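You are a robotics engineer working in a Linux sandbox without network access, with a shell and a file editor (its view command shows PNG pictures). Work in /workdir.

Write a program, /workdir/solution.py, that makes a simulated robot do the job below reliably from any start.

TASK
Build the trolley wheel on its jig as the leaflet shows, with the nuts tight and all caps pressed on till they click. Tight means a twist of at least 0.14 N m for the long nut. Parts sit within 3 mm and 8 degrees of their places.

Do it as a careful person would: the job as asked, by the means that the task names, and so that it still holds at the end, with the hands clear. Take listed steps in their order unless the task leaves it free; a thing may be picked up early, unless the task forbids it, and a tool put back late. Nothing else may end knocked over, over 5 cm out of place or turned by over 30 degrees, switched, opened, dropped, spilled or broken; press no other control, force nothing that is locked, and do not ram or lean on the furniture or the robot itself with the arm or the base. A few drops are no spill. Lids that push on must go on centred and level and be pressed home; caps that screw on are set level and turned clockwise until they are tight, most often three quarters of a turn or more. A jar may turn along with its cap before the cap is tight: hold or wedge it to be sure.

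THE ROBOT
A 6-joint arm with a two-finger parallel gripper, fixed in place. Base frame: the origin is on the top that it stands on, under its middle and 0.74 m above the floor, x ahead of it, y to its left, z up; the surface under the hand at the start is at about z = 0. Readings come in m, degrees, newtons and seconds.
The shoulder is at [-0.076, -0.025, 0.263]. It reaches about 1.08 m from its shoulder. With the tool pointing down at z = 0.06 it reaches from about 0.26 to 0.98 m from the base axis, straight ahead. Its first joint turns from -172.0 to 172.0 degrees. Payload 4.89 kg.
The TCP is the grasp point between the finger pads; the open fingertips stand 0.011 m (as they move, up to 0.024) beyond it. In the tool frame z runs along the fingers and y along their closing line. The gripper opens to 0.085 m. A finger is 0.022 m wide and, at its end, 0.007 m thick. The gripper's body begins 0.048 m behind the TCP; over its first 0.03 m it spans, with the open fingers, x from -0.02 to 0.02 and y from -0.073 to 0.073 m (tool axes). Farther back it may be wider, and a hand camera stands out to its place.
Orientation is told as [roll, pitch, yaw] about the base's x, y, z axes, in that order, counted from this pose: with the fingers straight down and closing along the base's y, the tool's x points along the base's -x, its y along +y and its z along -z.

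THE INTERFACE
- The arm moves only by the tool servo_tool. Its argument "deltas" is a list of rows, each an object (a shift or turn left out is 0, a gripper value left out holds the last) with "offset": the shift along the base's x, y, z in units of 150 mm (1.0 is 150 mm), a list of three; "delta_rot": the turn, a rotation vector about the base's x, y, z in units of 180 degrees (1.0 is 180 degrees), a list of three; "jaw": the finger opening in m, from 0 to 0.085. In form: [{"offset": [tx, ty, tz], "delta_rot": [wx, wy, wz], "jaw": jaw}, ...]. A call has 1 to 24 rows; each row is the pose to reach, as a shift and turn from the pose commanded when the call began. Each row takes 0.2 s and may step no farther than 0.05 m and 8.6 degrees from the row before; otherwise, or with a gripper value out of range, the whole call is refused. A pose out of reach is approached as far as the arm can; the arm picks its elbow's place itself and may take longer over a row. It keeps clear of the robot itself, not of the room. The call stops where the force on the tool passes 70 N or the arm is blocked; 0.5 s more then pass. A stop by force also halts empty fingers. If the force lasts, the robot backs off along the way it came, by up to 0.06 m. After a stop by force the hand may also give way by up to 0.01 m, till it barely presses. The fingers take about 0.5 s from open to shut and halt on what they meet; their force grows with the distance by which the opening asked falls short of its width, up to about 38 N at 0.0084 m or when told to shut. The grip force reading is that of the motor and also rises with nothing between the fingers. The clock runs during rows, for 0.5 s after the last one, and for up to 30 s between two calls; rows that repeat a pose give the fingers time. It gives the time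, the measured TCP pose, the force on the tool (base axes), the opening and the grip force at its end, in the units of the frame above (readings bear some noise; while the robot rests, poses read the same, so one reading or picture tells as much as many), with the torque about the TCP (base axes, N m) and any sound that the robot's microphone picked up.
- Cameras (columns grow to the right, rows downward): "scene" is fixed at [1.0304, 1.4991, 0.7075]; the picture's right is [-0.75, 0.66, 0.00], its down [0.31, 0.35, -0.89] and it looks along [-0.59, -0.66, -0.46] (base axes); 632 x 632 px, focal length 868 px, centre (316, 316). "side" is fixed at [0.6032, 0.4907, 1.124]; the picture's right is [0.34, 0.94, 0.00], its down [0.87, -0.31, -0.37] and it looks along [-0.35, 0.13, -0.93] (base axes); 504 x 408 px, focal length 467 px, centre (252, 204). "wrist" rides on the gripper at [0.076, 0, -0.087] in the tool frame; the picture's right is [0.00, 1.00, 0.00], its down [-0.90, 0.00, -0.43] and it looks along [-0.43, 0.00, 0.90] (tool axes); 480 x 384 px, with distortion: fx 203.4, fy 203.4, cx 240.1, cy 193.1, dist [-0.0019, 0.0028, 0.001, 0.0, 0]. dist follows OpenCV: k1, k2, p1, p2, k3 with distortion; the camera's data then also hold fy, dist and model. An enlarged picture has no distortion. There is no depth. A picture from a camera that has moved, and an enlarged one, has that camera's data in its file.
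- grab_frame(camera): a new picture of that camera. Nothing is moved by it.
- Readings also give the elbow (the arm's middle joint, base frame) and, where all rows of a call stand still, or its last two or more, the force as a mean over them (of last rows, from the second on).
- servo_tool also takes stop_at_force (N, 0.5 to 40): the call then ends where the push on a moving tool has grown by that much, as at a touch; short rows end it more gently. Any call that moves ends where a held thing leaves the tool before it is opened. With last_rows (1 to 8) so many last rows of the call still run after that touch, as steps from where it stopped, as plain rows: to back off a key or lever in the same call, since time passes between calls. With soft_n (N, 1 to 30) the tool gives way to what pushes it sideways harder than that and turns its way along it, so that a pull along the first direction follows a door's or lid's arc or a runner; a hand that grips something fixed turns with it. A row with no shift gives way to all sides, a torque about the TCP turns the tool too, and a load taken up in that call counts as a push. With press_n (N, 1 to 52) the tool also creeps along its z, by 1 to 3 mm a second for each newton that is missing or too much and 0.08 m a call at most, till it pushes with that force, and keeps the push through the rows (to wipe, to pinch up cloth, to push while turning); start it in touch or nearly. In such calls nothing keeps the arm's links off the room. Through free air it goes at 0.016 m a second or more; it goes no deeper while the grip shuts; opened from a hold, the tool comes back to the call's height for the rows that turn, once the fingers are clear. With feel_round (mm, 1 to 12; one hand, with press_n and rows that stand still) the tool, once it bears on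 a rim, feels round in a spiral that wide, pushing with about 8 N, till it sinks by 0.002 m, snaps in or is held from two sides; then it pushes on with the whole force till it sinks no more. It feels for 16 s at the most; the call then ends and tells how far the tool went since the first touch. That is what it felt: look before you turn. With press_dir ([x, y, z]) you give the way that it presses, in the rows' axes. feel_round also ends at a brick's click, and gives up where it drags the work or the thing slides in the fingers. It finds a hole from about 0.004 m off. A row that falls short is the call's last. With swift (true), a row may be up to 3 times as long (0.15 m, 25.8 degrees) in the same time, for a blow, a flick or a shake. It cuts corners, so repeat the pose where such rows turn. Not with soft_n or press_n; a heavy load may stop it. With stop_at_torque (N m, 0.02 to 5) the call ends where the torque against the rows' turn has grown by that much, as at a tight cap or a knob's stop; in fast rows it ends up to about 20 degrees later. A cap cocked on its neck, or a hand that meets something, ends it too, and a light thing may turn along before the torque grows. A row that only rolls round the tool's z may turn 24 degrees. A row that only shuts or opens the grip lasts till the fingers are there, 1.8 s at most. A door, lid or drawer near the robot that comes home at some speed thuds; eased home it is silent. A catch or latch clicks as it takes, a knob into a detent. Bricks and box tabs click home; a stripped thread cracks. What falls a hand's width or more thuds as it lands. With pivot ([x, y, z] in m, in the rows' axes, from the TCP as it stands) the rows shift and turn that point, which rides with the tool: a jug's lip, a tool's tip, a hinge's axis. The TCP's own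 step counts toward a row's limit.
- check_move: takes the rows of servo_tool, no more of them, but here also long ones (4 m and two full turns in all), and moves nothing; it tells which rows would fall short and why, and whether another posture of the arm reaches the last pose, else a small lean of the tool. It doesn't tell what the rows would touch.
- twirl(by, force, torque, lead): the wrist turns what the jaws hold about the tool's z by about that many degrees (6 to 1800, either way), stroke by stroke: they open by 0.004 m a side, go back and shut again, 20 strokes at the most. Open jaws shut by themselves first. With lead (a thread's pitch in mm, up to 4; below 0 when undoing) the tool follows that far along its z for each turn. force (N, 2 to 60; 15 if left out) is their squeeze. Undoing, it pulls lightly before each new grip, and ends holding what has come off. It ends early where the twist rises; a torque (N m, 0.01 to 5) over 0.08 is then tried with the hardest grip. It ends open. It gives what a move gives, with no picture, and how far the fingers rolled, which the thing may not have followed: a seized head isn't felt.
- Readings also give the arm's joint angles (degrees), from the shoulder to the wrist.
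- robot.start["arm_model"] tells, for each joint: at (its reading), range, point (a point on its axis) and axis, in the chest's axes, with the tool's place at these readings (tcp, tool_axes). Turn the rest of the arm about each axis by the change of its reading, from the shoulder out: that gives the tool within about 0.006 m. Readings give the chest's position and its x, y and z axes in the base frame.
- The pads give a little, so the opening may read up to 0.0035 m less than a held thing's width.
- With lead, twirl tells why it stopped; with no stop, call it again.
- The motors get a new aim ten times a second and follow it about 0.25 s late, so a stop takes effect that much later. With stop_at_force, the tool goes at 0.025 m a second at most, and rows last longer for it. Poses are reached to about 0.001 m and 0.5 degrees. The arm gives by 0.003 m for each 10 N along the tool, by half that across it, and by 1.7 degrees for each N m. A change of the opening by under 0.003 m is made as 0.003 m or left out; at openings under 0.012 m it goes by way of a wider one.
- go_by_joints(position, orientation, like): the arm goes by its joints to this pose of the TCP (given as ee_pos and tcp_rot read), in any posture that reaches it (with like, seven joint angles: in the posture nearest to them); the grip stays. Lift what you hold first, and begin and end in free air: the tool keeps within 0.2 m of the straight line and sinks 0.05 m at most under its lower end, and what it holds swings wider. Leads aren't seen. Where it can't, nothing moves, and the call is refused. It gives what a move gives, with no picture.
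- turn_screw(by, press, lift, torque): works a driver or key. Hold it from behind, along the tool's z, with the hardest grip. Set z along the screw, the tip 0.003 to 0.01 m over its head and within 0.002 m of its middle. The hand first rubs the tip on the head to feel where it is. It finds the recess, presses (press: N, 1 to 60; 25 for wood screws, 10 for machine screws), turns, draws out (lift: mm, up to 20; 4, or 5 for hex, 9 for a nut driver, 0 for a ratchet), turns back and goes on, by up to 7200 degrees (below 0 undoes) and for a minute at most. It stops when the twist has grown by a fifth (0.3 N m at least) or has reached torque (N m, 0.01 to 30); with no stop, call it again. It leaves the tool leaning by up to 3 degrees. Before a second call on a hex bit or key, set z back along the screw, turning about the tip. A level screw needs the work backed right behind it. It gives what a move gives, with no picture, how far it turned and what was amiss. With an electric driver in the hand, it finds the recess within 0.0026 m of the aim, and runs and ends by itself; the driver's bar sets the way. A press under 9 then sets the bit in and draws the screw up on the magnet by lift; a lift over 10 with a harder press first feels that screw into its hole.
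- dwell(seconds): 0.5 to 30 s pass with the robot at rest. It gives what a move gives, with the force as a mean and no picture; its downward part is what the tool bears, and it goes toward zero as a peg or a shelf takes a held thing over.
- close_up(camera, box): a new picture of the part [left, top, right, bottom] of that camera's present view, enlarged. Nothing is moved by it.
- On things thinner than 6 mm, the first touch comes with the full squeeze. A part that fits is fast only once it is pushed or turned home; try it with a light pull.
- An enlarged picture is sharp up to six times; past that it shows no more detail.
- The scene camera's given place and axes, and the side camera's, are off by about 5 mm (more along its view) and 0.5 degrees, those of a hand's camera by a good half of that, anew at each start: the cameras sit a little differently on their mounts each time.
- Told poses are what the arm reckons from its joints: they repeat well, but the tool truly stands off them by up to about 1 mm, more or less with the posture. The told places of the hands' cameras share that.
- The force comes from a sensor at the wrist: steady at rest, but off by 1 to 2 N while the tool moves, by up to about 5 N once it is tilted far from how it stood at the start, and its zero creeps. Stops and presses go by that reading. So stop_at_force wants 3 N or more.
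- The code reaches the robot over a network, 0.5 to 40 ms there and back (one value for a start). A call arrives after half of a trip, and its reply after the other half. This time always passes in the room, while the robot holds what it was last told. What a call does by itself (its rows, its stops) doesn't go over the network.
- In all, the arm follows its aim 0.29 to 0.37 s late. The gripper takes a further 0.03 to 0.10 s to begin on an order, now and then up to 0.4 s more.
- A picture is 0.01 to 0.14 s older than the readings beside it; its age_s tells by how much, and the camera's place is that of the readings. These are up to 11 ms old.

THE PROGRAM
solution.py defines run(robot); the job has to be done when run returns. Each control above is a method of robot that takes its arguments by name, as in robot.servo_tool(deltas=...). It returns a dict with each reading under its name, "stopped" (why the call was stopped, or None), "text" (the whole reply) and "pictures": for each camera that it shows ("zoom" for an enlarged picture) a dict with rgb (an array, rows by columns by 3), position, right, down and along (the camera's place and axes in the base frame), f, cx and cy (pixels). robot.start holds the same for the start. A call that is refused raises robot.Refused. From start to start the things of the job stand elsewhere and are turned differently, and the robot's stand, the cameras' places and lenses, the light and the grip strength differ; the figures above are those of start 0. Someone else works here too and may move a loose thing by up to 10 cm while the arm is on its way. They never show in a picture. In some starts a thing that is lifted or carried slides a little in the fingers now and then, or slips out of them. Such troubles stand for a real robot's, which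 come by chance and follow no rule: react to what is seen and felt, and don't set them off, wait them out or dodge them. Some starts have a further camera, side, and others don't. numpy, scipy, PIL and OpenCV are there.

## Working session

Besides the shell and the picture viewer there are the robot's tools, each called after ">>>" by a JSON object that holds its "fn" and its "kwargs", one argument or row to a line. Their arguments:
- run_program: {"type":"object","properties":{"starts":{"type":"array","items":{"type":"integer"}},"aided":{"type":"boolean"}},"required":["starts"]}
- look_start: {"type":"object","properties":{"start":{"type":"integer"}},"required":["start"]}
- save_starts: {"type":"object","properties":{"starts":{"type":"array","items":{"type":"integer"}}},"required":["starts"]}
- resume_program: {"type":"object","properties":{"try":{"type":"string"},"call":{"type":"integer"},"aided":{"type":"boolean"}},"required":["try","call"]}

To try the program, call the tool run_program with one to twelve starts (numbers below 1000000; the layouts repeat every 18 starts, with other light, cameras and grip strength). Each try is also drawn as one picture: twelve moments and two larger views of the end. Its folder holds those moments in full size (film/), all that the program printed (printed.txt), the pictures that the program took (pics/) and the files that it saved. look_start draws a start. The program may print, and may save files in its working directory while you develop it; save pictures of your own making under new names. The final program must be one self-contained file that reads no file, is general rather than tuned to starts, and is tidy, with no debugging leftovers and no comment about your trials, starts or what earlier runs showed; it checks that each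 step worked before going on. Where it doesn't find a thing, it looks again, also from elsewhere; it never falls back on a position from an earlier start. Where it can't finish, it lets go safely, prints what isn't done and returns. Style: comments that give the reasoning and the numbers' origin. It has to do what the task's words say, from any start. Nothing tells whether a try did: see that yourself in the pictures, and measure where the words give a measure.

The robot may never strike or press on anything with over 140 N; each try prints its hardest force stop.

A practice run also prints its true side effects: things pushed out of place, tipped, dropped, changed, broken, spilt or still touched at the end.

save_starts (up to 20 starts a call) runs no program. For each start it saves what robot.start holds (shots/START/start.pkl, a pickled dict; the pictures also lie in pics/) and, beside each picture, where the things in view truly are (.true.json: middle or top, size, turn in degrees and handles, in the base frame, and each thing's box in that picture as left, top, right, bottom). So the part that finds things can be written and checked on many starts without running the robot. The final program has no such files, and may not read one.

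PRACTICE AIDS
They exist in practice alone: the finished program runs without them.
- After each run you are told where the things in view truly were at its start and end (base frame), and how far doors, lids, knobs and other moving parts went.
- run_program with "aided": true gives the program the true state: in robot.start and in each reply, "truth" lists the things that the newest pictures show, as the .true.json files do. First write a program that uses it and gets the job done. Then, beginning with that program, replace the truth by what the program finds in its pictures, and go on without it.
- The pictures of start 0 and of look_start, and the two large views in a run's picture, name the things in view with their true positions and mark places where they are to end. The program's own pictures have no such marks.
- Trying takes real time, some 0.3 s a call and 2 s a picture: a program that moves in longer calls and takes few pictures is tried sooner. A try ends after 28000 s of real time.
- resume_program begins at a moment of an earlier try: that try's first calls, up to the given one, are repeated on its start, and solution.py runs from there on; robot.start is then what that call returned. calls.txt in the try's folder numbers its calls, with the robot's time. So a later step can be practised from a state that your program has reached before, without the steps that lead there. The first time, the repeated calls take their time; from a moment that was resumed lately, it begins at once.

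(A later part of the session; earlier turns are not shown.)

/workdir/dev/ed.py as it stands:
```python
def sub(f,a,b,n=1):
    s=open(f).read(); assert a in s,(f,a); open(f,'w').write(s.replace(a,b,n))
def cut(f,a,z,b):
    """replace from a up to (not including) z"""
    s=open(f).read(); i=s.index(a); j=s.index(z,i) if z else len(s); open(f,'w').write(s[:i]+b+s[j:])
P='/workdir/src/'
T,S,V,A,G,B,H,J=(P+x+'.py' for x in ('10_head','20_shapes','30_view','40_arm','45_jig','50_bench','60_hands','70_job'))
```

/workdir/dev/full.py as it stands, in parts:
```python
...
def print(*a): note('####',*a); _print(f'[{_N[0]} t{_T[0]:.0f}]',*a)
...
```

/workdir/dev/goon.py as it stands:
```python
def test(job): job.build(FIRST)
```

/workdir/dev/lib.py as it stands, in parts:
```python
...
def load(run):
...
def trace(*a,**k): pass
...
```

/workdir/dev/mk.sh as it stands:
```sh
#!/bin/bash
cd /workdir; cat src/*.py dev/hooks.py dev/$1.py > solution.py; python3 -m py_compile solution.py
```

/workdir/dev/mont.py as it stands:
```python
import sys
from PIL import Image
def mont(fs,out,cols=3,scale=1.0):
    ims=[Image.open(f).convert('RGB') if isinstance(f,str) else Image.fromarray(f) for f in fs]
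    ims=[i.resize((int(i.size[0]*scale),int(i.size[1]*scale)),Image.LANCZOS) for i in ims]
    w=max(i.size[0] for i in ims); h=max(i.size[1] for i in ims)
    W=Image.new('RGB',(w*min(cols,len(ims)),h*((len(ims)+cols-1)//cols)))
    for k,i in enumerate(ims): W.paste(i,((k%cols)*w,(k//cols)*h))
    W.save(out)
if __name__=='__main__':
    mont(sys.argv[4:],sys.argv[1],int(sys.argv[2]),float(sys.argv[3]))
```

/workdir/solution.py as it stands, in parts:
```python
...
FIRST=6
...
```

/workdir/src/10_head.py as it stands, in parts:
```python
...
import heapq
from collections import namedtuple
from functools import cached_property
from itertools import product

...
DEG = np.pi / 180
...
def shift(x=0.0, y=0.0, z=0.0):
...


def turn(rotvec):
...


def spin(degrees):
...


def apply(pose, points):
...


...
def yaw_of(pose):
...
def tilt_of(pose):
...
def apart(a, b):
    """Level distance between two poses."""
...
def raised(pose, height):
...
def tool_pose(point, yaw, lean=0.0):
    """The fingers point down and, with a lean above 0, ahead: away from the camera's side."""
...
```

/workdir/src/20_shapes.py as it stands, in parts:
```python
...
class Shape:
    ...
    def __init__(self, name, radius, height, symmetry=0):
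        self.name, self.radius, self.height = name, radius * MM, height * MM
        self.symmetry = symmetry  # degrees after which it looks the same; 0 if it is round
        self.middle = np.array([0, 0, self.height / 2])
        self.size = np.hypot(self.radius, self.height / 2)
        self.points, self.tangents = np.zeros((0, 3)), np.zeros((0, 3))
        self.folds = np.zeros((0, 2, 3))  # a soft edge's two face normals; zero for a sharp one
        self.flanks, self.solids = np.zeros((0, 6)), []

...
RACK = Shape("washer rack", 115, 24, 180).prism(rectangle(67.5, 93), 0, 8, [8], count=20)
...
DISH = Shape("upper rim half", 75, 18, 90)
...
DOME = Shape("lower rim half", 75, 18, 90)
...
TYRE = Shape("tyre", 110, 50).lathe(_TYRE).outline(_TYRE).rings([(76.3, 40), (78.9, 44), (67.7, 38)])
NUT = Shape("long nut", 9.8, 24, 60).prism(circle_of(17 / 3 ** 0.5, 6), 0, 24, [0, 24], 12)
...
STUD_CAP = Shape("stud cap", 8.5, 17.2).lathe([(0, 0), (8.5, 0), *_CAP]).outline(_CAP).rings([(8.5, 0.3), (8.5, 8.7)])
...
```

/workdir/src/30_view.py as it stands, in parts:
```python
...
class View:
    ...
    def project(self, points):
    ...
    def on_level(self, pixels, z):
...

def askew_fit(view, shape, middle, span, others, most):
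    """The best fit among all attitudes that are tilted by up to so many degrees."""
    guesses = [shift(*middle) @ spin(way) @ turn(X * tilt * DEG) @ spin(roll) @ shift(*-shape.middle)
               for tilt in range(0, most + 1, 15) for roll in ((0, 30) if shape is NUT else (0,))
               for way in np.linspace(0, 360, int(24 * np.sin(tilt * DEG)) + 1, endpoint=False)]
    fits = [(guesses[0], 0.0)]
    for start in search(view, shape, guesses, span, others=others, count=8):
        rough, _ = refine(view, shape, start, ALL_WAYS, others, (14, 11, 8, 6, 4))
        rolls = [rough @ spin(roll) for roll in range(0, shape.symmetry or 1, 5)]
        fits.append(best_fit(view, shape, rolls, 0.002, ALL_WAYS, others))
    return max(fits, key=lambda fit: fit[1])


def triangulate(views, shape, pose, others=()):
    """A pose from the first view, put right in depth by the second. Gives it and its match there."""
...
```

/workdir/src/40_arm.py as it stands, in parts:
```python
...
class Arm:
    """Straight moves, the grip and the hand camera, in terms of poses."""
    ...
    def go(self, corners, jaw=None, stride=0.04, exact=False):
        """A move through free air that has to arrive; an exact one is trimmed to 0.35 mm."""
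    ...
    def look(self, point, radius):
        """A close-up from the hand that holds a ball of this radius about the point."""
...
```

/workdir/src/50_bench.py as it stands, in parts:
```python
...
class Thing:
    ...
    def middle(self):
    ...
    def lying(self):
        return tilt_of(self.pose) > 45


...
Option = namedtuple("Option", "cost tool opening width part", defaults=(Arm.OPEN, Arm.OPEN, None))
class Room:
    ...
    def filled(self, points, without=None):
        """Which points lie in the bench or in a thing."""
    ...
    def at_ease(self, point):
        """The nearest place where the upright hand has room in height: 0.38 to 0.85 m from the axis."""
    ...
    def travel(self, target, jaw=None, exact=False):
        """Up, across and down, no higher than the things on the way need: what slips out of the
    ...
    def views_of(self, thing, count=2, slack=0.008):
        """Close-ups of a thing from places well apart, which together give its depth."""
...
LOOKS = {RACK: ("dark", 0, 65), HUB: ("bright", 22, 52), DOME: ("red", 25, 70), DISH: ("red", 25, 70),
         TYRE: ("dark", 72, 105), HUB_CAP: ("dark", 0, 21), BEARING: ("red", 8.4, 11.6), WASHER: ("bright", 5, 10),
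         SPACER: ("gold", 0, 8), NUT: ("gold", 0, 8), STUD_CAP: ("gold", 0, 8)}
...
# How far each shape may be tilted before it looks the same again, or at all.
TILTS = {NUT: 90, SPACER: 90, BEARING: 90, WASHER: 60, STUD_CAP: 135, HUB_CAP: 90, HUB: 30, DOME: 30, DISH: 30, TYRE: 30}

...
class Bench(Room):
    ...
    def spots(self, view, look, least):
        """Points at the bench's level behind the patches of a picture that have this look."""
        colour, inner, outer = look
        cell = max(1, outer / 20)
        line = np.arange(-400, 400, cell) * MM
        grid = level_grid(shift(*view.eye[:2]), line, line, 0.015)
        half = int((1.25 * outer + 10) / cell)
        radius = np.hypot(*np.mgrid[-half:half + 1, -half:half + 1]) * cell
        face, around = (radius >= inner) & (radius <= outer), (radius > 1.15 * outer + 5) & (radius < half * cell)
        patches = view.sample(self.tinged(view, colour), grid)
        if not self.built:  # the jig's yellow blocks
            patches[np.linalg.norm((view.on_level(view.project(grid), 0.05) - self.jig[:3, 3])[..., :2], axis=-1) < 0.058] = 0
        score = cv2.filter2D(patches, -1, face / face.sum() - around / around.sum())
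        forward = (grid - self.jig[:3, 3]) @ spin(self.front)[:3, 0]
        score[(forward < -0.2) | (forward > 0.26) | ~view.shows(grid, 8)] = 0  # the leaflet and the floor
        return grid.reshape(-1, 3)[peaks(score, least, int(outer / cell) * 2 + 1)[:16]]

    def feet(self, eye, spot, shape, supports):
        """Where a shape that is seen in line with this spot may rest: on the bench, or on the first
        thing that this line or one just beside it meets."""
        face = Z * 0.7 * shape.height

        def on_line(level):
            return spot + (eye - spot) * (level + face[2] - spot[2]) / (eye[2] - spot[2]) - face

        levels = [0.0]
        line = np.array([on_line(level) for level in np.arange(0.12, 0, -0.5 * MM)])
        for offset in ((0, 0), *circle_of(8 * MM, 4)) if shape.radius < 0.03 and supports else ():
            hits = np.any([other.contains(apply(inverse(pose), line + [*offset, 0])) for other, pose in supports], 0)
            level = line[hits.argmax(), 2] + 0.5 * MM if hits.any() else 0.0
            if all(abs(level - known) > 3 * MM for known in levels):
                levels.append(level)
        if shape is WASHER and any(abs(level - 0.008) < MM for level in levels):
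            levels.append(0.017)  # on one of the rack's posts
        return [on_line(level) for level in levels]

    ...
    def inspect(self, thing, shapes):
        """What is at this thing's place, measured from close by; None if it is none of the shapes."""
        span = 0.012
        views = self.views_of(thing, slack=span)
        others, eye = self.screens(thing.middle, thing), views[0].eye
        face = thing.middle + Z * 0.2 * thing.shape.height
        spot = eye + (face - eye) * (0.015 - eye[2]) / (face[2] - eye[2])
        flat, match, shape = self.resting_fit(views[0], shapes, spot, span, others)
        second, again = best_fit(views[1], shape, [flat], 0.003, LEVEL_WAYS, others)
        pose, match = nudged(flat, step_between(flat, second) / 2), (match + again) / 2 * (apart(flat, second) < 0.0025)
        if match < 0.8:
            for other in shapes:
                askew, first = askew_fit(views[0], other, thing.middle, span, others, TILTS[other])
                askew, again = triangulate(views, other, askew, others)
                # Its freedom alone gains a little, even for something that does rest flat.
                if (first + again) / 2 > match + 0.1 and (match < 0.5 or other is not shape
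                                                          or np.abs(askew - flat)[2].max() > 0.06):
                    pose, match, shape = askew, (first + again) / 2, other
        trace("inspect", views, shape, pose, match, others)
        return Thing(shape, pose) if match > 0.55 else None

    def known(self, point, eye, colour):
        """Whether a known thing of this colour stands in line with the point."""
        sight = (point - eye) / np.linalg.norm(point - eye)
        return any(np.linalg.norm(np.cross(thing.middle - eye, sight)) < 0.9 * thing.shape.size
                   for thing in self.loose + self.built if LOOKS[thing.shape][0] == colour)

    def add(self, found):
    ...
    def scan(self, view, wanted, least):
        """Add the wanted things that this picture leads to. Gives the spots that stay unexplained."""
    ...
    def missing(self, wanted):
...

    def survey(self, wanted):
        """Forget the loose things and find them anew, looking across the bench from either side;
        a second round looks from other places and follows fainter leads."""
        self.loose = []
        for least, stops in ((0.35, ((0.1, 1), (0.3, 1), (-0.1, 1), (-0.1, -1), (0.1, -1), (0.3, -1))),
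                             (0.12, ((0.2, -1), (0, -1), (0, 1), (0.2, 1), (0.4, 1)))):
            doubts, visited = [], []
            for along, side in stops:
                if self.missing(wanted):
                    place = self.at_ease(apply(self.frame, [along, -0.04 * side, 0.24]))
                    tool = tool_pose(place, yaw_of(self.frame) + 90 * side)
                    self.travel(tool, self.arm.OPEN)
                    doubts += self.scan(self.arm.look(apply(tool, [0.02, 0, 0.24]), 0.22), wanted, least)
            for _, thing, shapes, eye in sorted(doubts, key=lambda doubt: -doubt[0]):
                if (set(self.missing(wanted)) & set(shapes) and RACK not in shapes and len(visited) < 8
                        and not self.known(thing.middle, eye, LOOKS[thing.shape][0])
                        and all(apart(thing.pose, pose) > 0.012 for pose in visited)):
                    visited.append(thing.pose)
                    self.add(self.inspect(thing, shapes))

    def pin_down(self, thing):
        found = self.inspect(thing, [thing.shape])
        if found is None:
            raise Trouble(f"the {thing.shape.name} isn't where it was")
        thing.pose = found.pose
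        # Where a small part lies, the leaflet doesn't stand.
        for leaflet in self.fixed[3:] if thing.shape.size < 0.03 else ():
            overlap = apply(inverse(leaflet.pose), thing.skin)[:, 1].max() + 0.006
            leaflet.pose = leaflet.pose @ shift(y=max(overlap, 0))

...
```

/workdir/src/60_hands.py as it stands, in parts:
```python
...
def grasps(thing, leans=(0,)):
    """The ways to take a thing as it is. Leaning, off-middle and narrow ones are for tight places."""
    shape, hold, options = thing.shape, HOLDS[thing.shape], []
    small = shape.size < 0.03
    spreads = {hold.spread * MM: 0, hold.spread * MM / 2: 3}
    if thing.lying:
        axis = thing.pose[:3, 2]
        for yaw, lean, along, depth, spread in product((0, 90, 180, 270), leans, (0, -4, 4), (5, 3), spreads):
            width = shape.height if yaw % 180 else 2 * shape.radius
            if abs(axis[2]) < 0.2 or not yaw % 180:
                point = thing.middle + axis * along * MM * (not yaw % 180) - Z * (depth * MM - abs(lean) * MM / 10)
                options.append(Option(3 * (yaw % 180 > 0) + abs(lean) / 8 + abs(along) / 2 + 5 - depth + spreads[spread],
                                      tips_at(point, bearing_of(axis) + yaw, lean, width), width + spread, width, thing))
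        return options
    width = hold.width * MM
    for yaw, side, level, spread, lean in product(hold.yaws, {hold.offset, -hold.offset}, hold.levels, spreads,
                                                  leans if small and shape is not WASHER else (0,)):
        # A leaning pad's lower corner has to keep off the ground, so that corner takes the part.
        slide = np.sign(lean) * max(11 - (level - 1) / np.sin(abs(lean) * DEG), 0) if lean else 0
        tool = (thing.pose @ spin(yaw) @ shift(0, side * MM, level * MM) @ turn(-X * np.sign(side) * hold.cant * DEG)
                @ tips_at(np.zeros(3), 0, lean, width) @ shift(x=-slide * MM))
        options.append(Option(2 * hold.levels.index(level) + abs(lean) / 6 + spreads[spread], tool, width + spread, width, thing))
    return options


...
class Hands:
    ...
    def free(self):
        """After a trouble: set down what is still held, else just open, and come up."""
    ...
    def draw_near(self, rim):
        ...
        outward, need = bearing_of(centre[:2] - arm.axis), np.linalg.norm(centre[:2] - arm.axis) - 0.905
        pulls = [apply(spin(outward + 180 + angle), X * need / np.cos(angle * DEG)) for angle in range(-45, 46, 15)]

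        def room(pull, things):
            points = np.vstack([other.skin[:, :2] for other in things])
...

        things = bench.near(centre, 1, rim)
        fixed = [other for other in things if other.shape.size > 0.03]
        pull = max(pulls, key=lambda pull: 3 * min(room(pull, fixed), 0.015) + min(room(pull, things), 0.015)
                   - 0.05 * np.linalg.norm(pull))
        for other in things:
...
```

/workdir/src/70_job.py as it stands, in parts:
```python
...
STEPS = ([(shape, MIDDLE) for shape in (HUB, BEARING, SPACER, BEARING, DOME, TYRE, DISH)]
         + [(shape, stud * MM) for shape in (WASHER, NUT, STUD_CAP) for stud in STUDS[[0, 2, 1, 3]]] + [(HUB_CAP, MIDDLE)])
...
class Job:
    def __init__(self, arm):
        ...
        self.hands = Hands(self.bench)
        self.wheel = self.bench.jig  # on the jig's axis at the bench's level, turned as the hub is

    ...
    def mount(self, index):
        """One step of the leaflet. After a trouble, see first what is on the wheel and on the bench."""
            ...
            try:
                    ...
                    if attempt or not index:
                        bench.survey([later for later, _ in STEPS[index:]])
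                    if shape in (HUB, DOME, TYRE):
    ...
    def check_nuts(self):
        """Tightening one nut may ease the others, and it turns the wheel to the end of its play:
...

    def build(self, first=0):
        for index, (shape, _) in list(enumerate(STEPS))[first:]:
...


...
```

>>> {"fn": "resume_program", "kwargs": {
  "try": "033_start10",
  "call": 467
}}

```text
start 10: the program ran to its end; ended at 721 s after 54 calls; force stops 0; side effects: none; picture: runs/035_start10/film.png
truly, at the start (base frame, m): studded hub middle [0.092, 0.696, 0.031], turned -8.0 degrees; sealed bearing middle [0.363, 0.584, 0.004], turned -87.0 degrees; sealed bearing middle [0.072, 0.395, 0.004], turned 158.0 degrees; spacer tube middle [0.409, 0.392, 0.009], turned -164.0 degrees; rim half middle [0.08, 0.91, 0.009], turned 119.0 degrees; rim half middle [0.322, 0.946, 0.009], turned 33.0 degrees; solid tyre middle [0.286, 0.174, 0.025], turned 85.0 degrees; flat washer middle [0.367, 0.653, 0.019], turned 90.0 degrees; flat washer middle [0.319, 0.653, 0.019], turned 90.0 degrees; flat washer middle [0.271, 0.653, 0.019], turned 90.0 degrees; flat washer middle [0.223, 0.653, 0.019], turned 90.0 degrees; long nut middle [0.134, 0.589, 0.009], turned 58.0 degrees; stud cap middle [0.281, 0.385, 0.009], turned 105.0 degrees; long nut middle [0.316, 0.538, 0.009], turned 125.0 degrees; stud cap middle [0.192, 0.405, 0.009], turned 29.0 degrees; long nut middle [0.091, 0.547, 0.009], turned 69.0 degrees
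truly, at the end (base frame, m): studded hub middle [0.2, 0.5, 0.077], turned 0.0 degrees; sealed bearing middle [0.2, 0.5, 0.082], turned -127.0 degrees; rim half middle [0.2, 0.5, 0.058], turned 90.0 degrees; rim half middle [0.2, 0.501, 0.076], turned 0.0 degrees; solid tyre middle [0.2, 0.501, 0.067], turned 135.0 degrees; flat washer middle [0.367, 0.653, 0.019], turned 90.0 degrees; flat washer middle [0.319, 0.653, 0.019], turned 90.0 degrees; flat washer middle [0.271, 0.653, 0.019], turned 90.0 degrees; flat washer middle [0.223, 0.653, 0.019], turned 90.0 degrees; long nut middle [0.071, 0.77, 0.009], turned 73.0 degrees; stud cap middle [0.281, 0.385, 0.009], turned 105.0 degrees; long nut middle [0.14, 0.73, 0.009], turned 139.0 degrees; stud cap middle [0.07, 0.691, 0.009], turned 59.0 degrees; long nut middle [0.15, 0.811, 0.009], turned 69.0 degrees; stud cap middle [0.374, 0.607, 0.009], turned 141.0 degrees; long nut middle [0.07, 0.85, 0.009], turned -23.0 degrees
[15 t721] [199.6, 500.2, 65.6] yaw 46.1 tilt 0.5
[15 t721] finished
```

```bash
cd /workdir && cut -c1-170 runs/035_start10/trace.txt | head -30; python3 dev/mont.py tmp/a.png 3 0.9 runs/035_start10/v004.jpg runs/035_start10/v006.jpg runs/035_start10/v011.jpg runs/035_start10/v012.jpg runs/035_start10/v013.jpg
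```

```text
  [0] inspect upper rim half [321.6, 944.9, 0.0] yaw 78.6 tilt 0.0 m=0.94  t=1
  [2] glance upper rim half [320.9, 944.8, 0.0] yaw 78.5 tilt 0.0 m=0.84  t=1
   down [-0.4 -0.8 -3.6] cost 7.244642009818055
  [3] held upper rim half [320.4, 943.7, 22.9] yaw 78.6 tilt 1.7 m=0.92  t=2
   held d [ 0.3 -2.   1.8] rot [ 1.3  0.  -0.2] w 9.6
  [5] held upper rim half [243.6, 553.1, 169.4] yaw -224.0 tilt 1.7 m=0.90  t=2
   held d [-0.1 -0.3  0.3] rot [0.2 0.  0.1] w 9.6
  [7] held upper rim half [321.0, 943.7, 22.2] yaw 78.5 tilt 2.2 m=0.89  t=2
   held d [-0.4  0.   0.4] rot [ 0.1 -0.1 -0.1] w 9.6
  [8] held upper rim half [244.2, 554.4, 168.0] yaw -224.4 tilt 2.2 m=0.88  t=2
   held d [0.3 0.2 0.2] rot [ 0.  -0.   0.1] w 9.6
  [10] held upper rim half [320.7, 943.5, 22.2] yaw 78.5 tilt 2.2 m=0.91  t=2
   held d [-0.  -0.5  0.2] rot [ 0.1 -0.1 -0. ] w 9.6
  [11] held upper rim half [200.2, 499.2, 113.9] yaw 45.4 tilt 0.1 m=0.89  t=2
   held d [-0.3  0.2  0. ] rot [ 0.1  0.1 -0.1] w 9.6
   insert upper rim half short 0.4 err [0. 0. 0.] [ 0.2 -0.   0.4] [-0.5 -1.6  0.8]
  [13] on upper rim half [199.6, 500.2, 65.6] yaw 46.1 tilt 0.5 m=0.87  t=3
   on: colour 1.00 depth 1.0 off 0.9
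#### [199.6, 500.2, 65.6] yaw 46.1 tilt 0.5
#### finished
```

View /workdir/tmp/a.png

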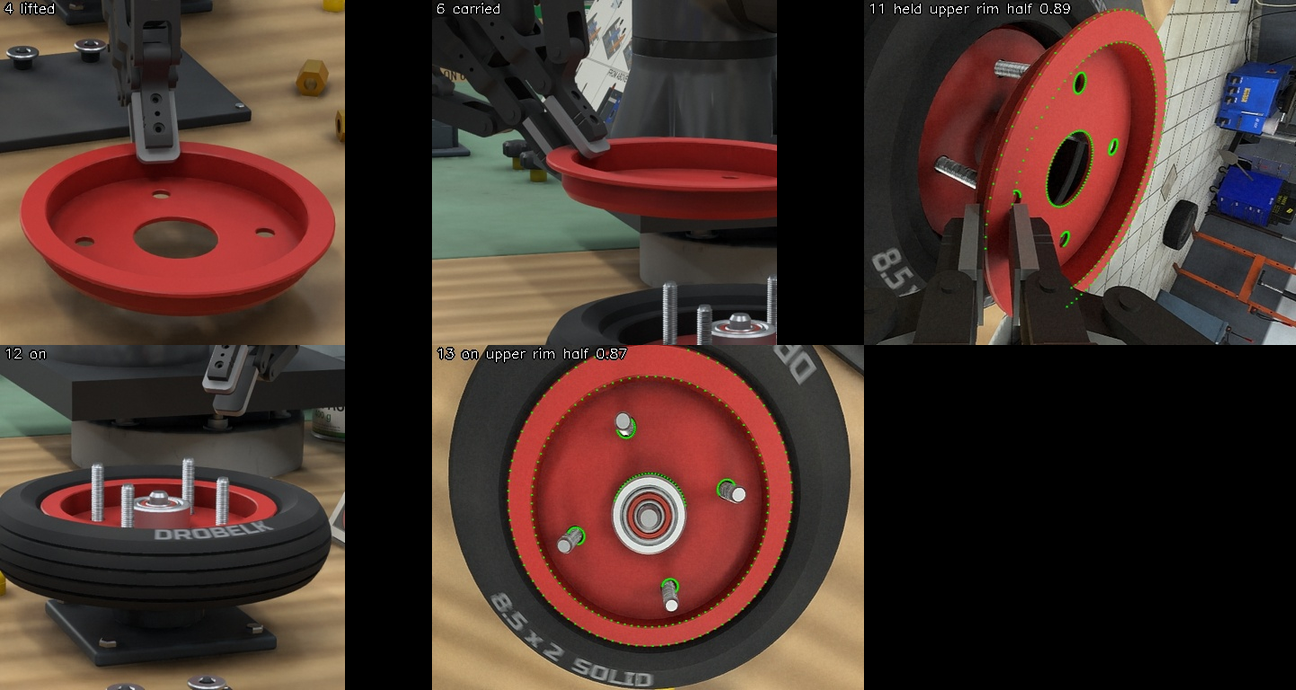

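```bash
cd /workdir && python3 dev/mont.py tmp/a.png 3 0.8 runs/033_start1/v283.jpg runs/033_start1/v284.jpg runs/033_start1/v343.jpg runs/033_start1/v344.jpg runs/033_start1/v392.jpg runs/033_start1/v393.jpg; grep " scan " runs/033_start1/trace.txt | grep "rim half" | sed -n 1,14p | cut -c1-120
```

```text
  [3] scan lower rim half [115.1, 883.8, 0.0] yaw 0.2 tilt 0.0 m=0.89  t=4
  [24] scan upper rim half [355.5, 875.6, 0.0] yaw 10.2 tilt 0.0 m=0.98  t=20
  [35] scan lower rim half [115.4, 883.3, 0.0] yaw 0.1 tilt 0.0 m=0.90  t=26
  [55] scan upper rim half [355.5, 875.8, 0.0] yaw 10.4 tilt 0.0 m=0.98  t=41
  [67] scan lower rim half [115.1, 883.7, 0.0] yaw 0.3 tilt 0.0 m=0.90  t=48
  [87] scan upper rim half [355.5, 875.5, 0.0] yaw 10.4 tilt 0.0 m=0.99  t=62
  [109] scan lower rim half [115.2, 883.7, 0.0] yaw 0.2 tilt 0.0 m=0.90  t=71
  [128] scan upper rim half [355.5, 875.7, 0.0] yaw 10.3 tilt 0.0 m=0.99  t=85
  [217] scan upper rim half [357.2, 881.1, 0.0] yaw 13.2 tilt 0.0 m=0.98  t=114
  [225] scan upper rim half [241.4, 646.7, 0.0] yaw 62.8 tilt 0.0 m=0.24  t=118
  [235] scan lower rim half [250.6, 617.4, 0.0] yaw 70.0 tilt 0.0 m=0.21  t=128
  [251] scan upper rim half [258.6, 641.0, 0.0] yaw 81.4 tilt 0.0 m=0.19  t=132
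  [262] scan lower rim half [270.7, 629.1, 0.0] yaw 82.1 tilt 0.0 m=0.22  t=134
  [263] scan lower rim half [307.2, 558.1, 0.0] yaw 77.4 tilt 0.0 m=0.18  t=135
```

View /workdir/tmp/a.png

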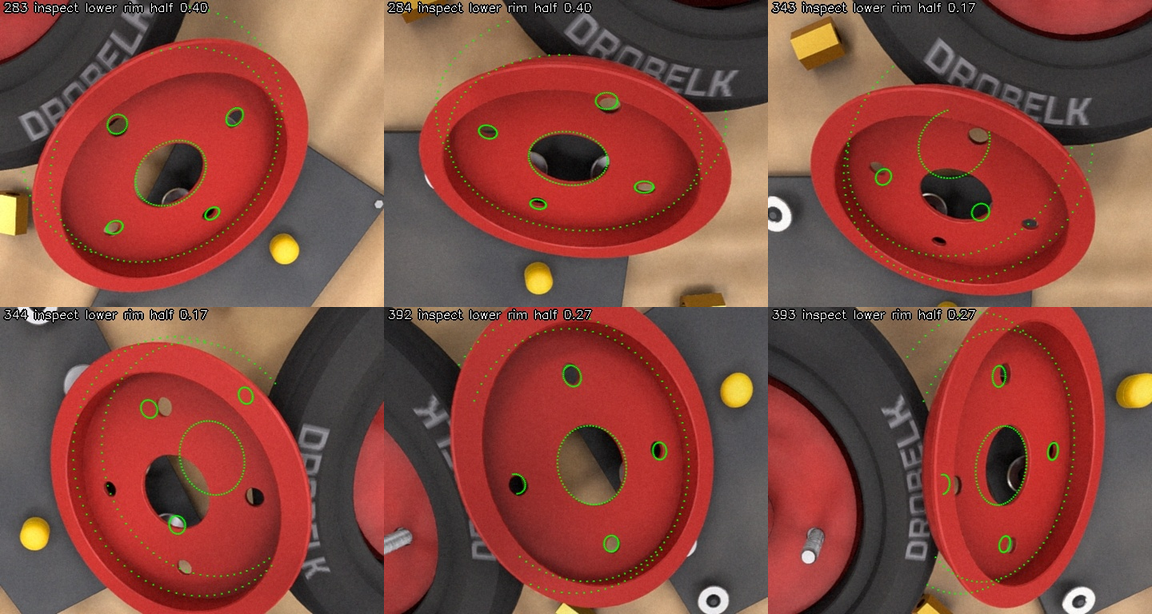

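```bash
cd /workdir/dev && python3 - <<'E'
from ed import *
cut(V,"def askew_fit(","    fits = [(guesses[0], 0.0)]",'''def askew_fit(view, shape, middle, span, others, most):
    """The best fit among all attitudes that are tilted by up to so many degrees."""
    guesses = []
    for tilt in range(0, most + 1, 15):
        # Tilted, its middle is at least this high, and so nearer along the line of sight.
        height = max(middle[2], shape.radius * np.sin(tilt * DEG) + shape.height / 2 * np.cos(tilt * DEG))
        guesses += [shift(*view.on_level(view.project(middle), height)) @ spin(way) @ turn(X * tilt * DEG)
                    @ spin(roll) @ shift(*-shape.middle) for roll in ((0, 30) if shape is NUT else (0,))
                    for way in np.linspace(0, 360, int(24 * np.sin(tilt * DEG)) + 1, endpoint=False)]
''')
sub(B,"HUB: 30, DOME: 30, DISH: 30, TYRE: 30}","HUB: 90, DOME: 60, DISH: 60, TYRE: 60}")
E
cat > t.py <<'E'
from lib import *
import time
L=load('033_start1'); ims=[]
for n in (283,339,343,345,392,398,400):
    r=L[n]; v=r['views']
    c=v[0].on_level(np.array(v[0].rgb.shape[1::-1])/2,0.009)
    for span in (0.012,0.03):
      for S in (DISH,):
        t=time.time(); p,m=askew_fit(v[0],S,c,span,r['others'],60); p2,m2=triangulate(v,S,p,r['others'])
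        print(n,np.round(c*1e3),span,S.name,round(m,2),round(m2,2),np.round(apply(p2,S.middle)*1e3,1),round(tilt_of(p2)),round(time.time()-t,1))
E
python3 t.py
```

```text
283 [240. 644.   9.] 0.012 upper rim half 0.33 0.64 [253.1 640.9  52.4] 37 3.6
283 [240. 644.   9.] 0.03 upper rim half 0.88 0.93 [254.2 641.   55.7] 40 3.7
339 [240. 644.   9.] 0.012 upper rim half 0.88 0.84 [254.5 641.   54.4] 40 3.5
339 [240. 644.   9.] 0.03 upper rim half 0.89 0.83 [254.5 641.   54.4] 40 3.5
343 [250. 619.   9.] 0.012 upper rim half 0.27 0.11 [251.6 628.9  51. ] 61 3.4
343 [250. 619.   9.] 0.03 upper rim half 0.89 0.8 [254.1 640.9  55.5] 40 3.5
345 [281. 649.   9.] 0.012 upper rim half 0.17 0.1 [286.3 660.5  51.6] 59 3.5
345 [281. 649.   9.] 0.03 upper rim half 0.85 0.81 [254.2 640.6  54.8] 40 3.4
392 [244. 622.   9.] 0.012 upper rim half 0.82 0.87 [253.9 641.1  56.2] 40 3.9
392 [244. 622.   9.] 0.03 upper rim half 0.82 0.87 [253.9 641.1  56.2] 40 4.0
398 [243. 665.   9.] 0.012 upper rim half 0.19 0.09 [251.4 670.8  27.4] 28 3.8
398 [243. 665.   9.] 0.03 upper rim half 0.83 0.91 [254.  641.1  55.9] 40 3.7
400 [275. 636.   9.] 0.012 upper rim half 0.24 0.13 [260.6 635.8  -8.2] 15 3.9
400 [275. 636.   9.] 0.03 upper rim half 0.84 0.9 [254.1 641.   56. ] 40 4.0
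```

```bash
cd /workdir/dev && python3 - <<'E'
from ed import *
sub(B,"HUB: 90, DOME","HUB: 60, DOME")
sub(B,"        return tilt_of(self.pose) > 45\n","        return self.shape.small and tilt_of(self.pose) > 45\n")
sub(S,"        self.size = np.hypot(self.radius, self.height / 2)\n","        self.size = np.hypot(self.radius, self.height / 2)\n        self.small = self.size < 0.03\n")
import re
for f in (B,H,J):
    s=open(f).read()
    s=re.sub(r"shape\.size < 0\.03\b","shape.small",s); s=s.replace("other.shape.size > 0.03","not other.shape.small").replace("shape.radius < 0.03 and","shape.small and")
    open(f,'w').write(s)
sub(B,"        span = 0.012\n        views = self.views_of(thing, slack=span)","        span = 0.008 + 0.3 * thing.shape.size\n        views = self.views_of(thing, slack=span)")
cut(B,"        trace(\"inspect\"","    def known(",'''        trace("inspect", views, shape, pose, match, others)
        found = Thing(shape, pose)
        skin = found.skin[::3]
        rests = self.filled(skin - Z * 0.005, thing).any() and self.filled(skin + Z * 0.003, thing).mean() < 0.1
        return found if match > (0.55 if rests else 0.8) else None

''')
sub(B,"(forward > 0.26)","(forward > 0.24)")
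cut(B,"    def survey(self, wanted):","    def pin_down(",'''    def survey(self, wanted, needed=None):
        """Forget the loose things and find them anew, looking across the bench from either side.
        While one that is needed is missing, a second round looks from elsewhere and follows fainter leads."""
        self.loose = []
        for least, stops in ((0.35, ((0.1, 1), (0.3, 1), (-0.1, 1), (-0.1, -1), (0.1, -1), (0.3, -1))),
                             (0.12, ((0.2, -1), (0, -1), (0, 1), (0.2, 1), (0.4, 1)))):
            doubts, visited = [], []
            for along, side in stops:
                if self.missing(wanted):
                    place = self.at_ease(apply(self.frame, [along, -0.04 * side, 0.24]))
                    tool = tool_pose(place, yaw_of(self.frame) + 90 * side)
                    self.travel(tool, self.arm.OPEN)
                    doubts += self.scan(self.arm.look(apply(tool, [0.02, 0, 0.24]), 0.22), wanted, least)
            # Large things come first, as small ones may lie on them.
            for _, thing, shapes, eye in sorted(doubts, key=lambda doubt: (doubt[1].shape.small, -doubt[0])):
                if (set(self.missing(wanted)) & set(shapes) and RACK not in shapes
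                        and sum(other.shape in shapes for other in visited) < 6
                        and not self.known(thing.middle, eye, LOOKS[thing.shape][0])
                        and all(apart(thing.pose, other.pose) > 0.012 for other in visited)):
                    visited.append(thing)
                    with suppress(Trouble):
                        self.add(self.inspect(thing, shapes))
            wanted = [shape for shape in wanted if needed in (shape, None)]

''')
sub(T,"from collections import namedtuple\n","from collections import namedtuple\nfrom contextlib import suppress\n")
sub(J,"bench.survey([later for later, _ in STEPS[index:]])","bench.survey([later for later, _ in STEPS[index:]], shape if attempt else None)")
sub(H,"    small = shape.small\n","")
sub(H,"leans if small and shape","leans if shape.small and shape")
sub(H,"options.append(Option(2 * hold.levels.index(level) + abs(lean) / 6 + spreads[spread], tool,","options.append(Option(2 * hold.levels.index(level) + (180 - tilt_of(tool)) / 6 + spreads[spread], tool,")
cut(J,"    def build(self, first=0):",None,'''    def build(self):
        while self.done < len(STEPS):
            if STEPS[self.done][0] is STUD_CAP and STEPS[self.done - 1][0] is NUT:
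                self.check_nuts()
            self.mount(self.done)
            self.done += 1


def run(robot):
    arm, job = Arm(robot), None
    try:
        job = Job(arm)
        job.build()
    except Trouble as trouble:
        left = ", ".join(shape.name for shape, _ in STEPS[job.done if job else 0:])
        print(f"Stopped: {trouble}. Not mounted: {left}.")
        with suppress(Trouble):
            if job:
                job.hands.free()
    with suppress(Trouble):
        arm.go([raised(arm.aim, max(0.25 - arm.aim[2, 3], 0))])
''')
sub(J,"        self.wheel = self.bench.jig  # on","        self.done = 0  # how many of the steps\n        self.wheel = self.bench.jig  # on")
sub('/workdir/dev/goon.py',"job.build(FIRST)","job.done=FIRST; job.build()")
E
cd ..; grep -n "size < 0\|size > 0" src/*.py; dev/mk.sh full
```

```text
src/20_shapes.py:15:        self.small = self.size < 0.03
src/50_bench.py:146:            if abs(right) + size < 0.95 * depth and -0.8 * depth + size < down < 0.18 * depth:
src/50_bench.py:308:                    if match > (0.72 if size < 0.02 else 0.55):
```

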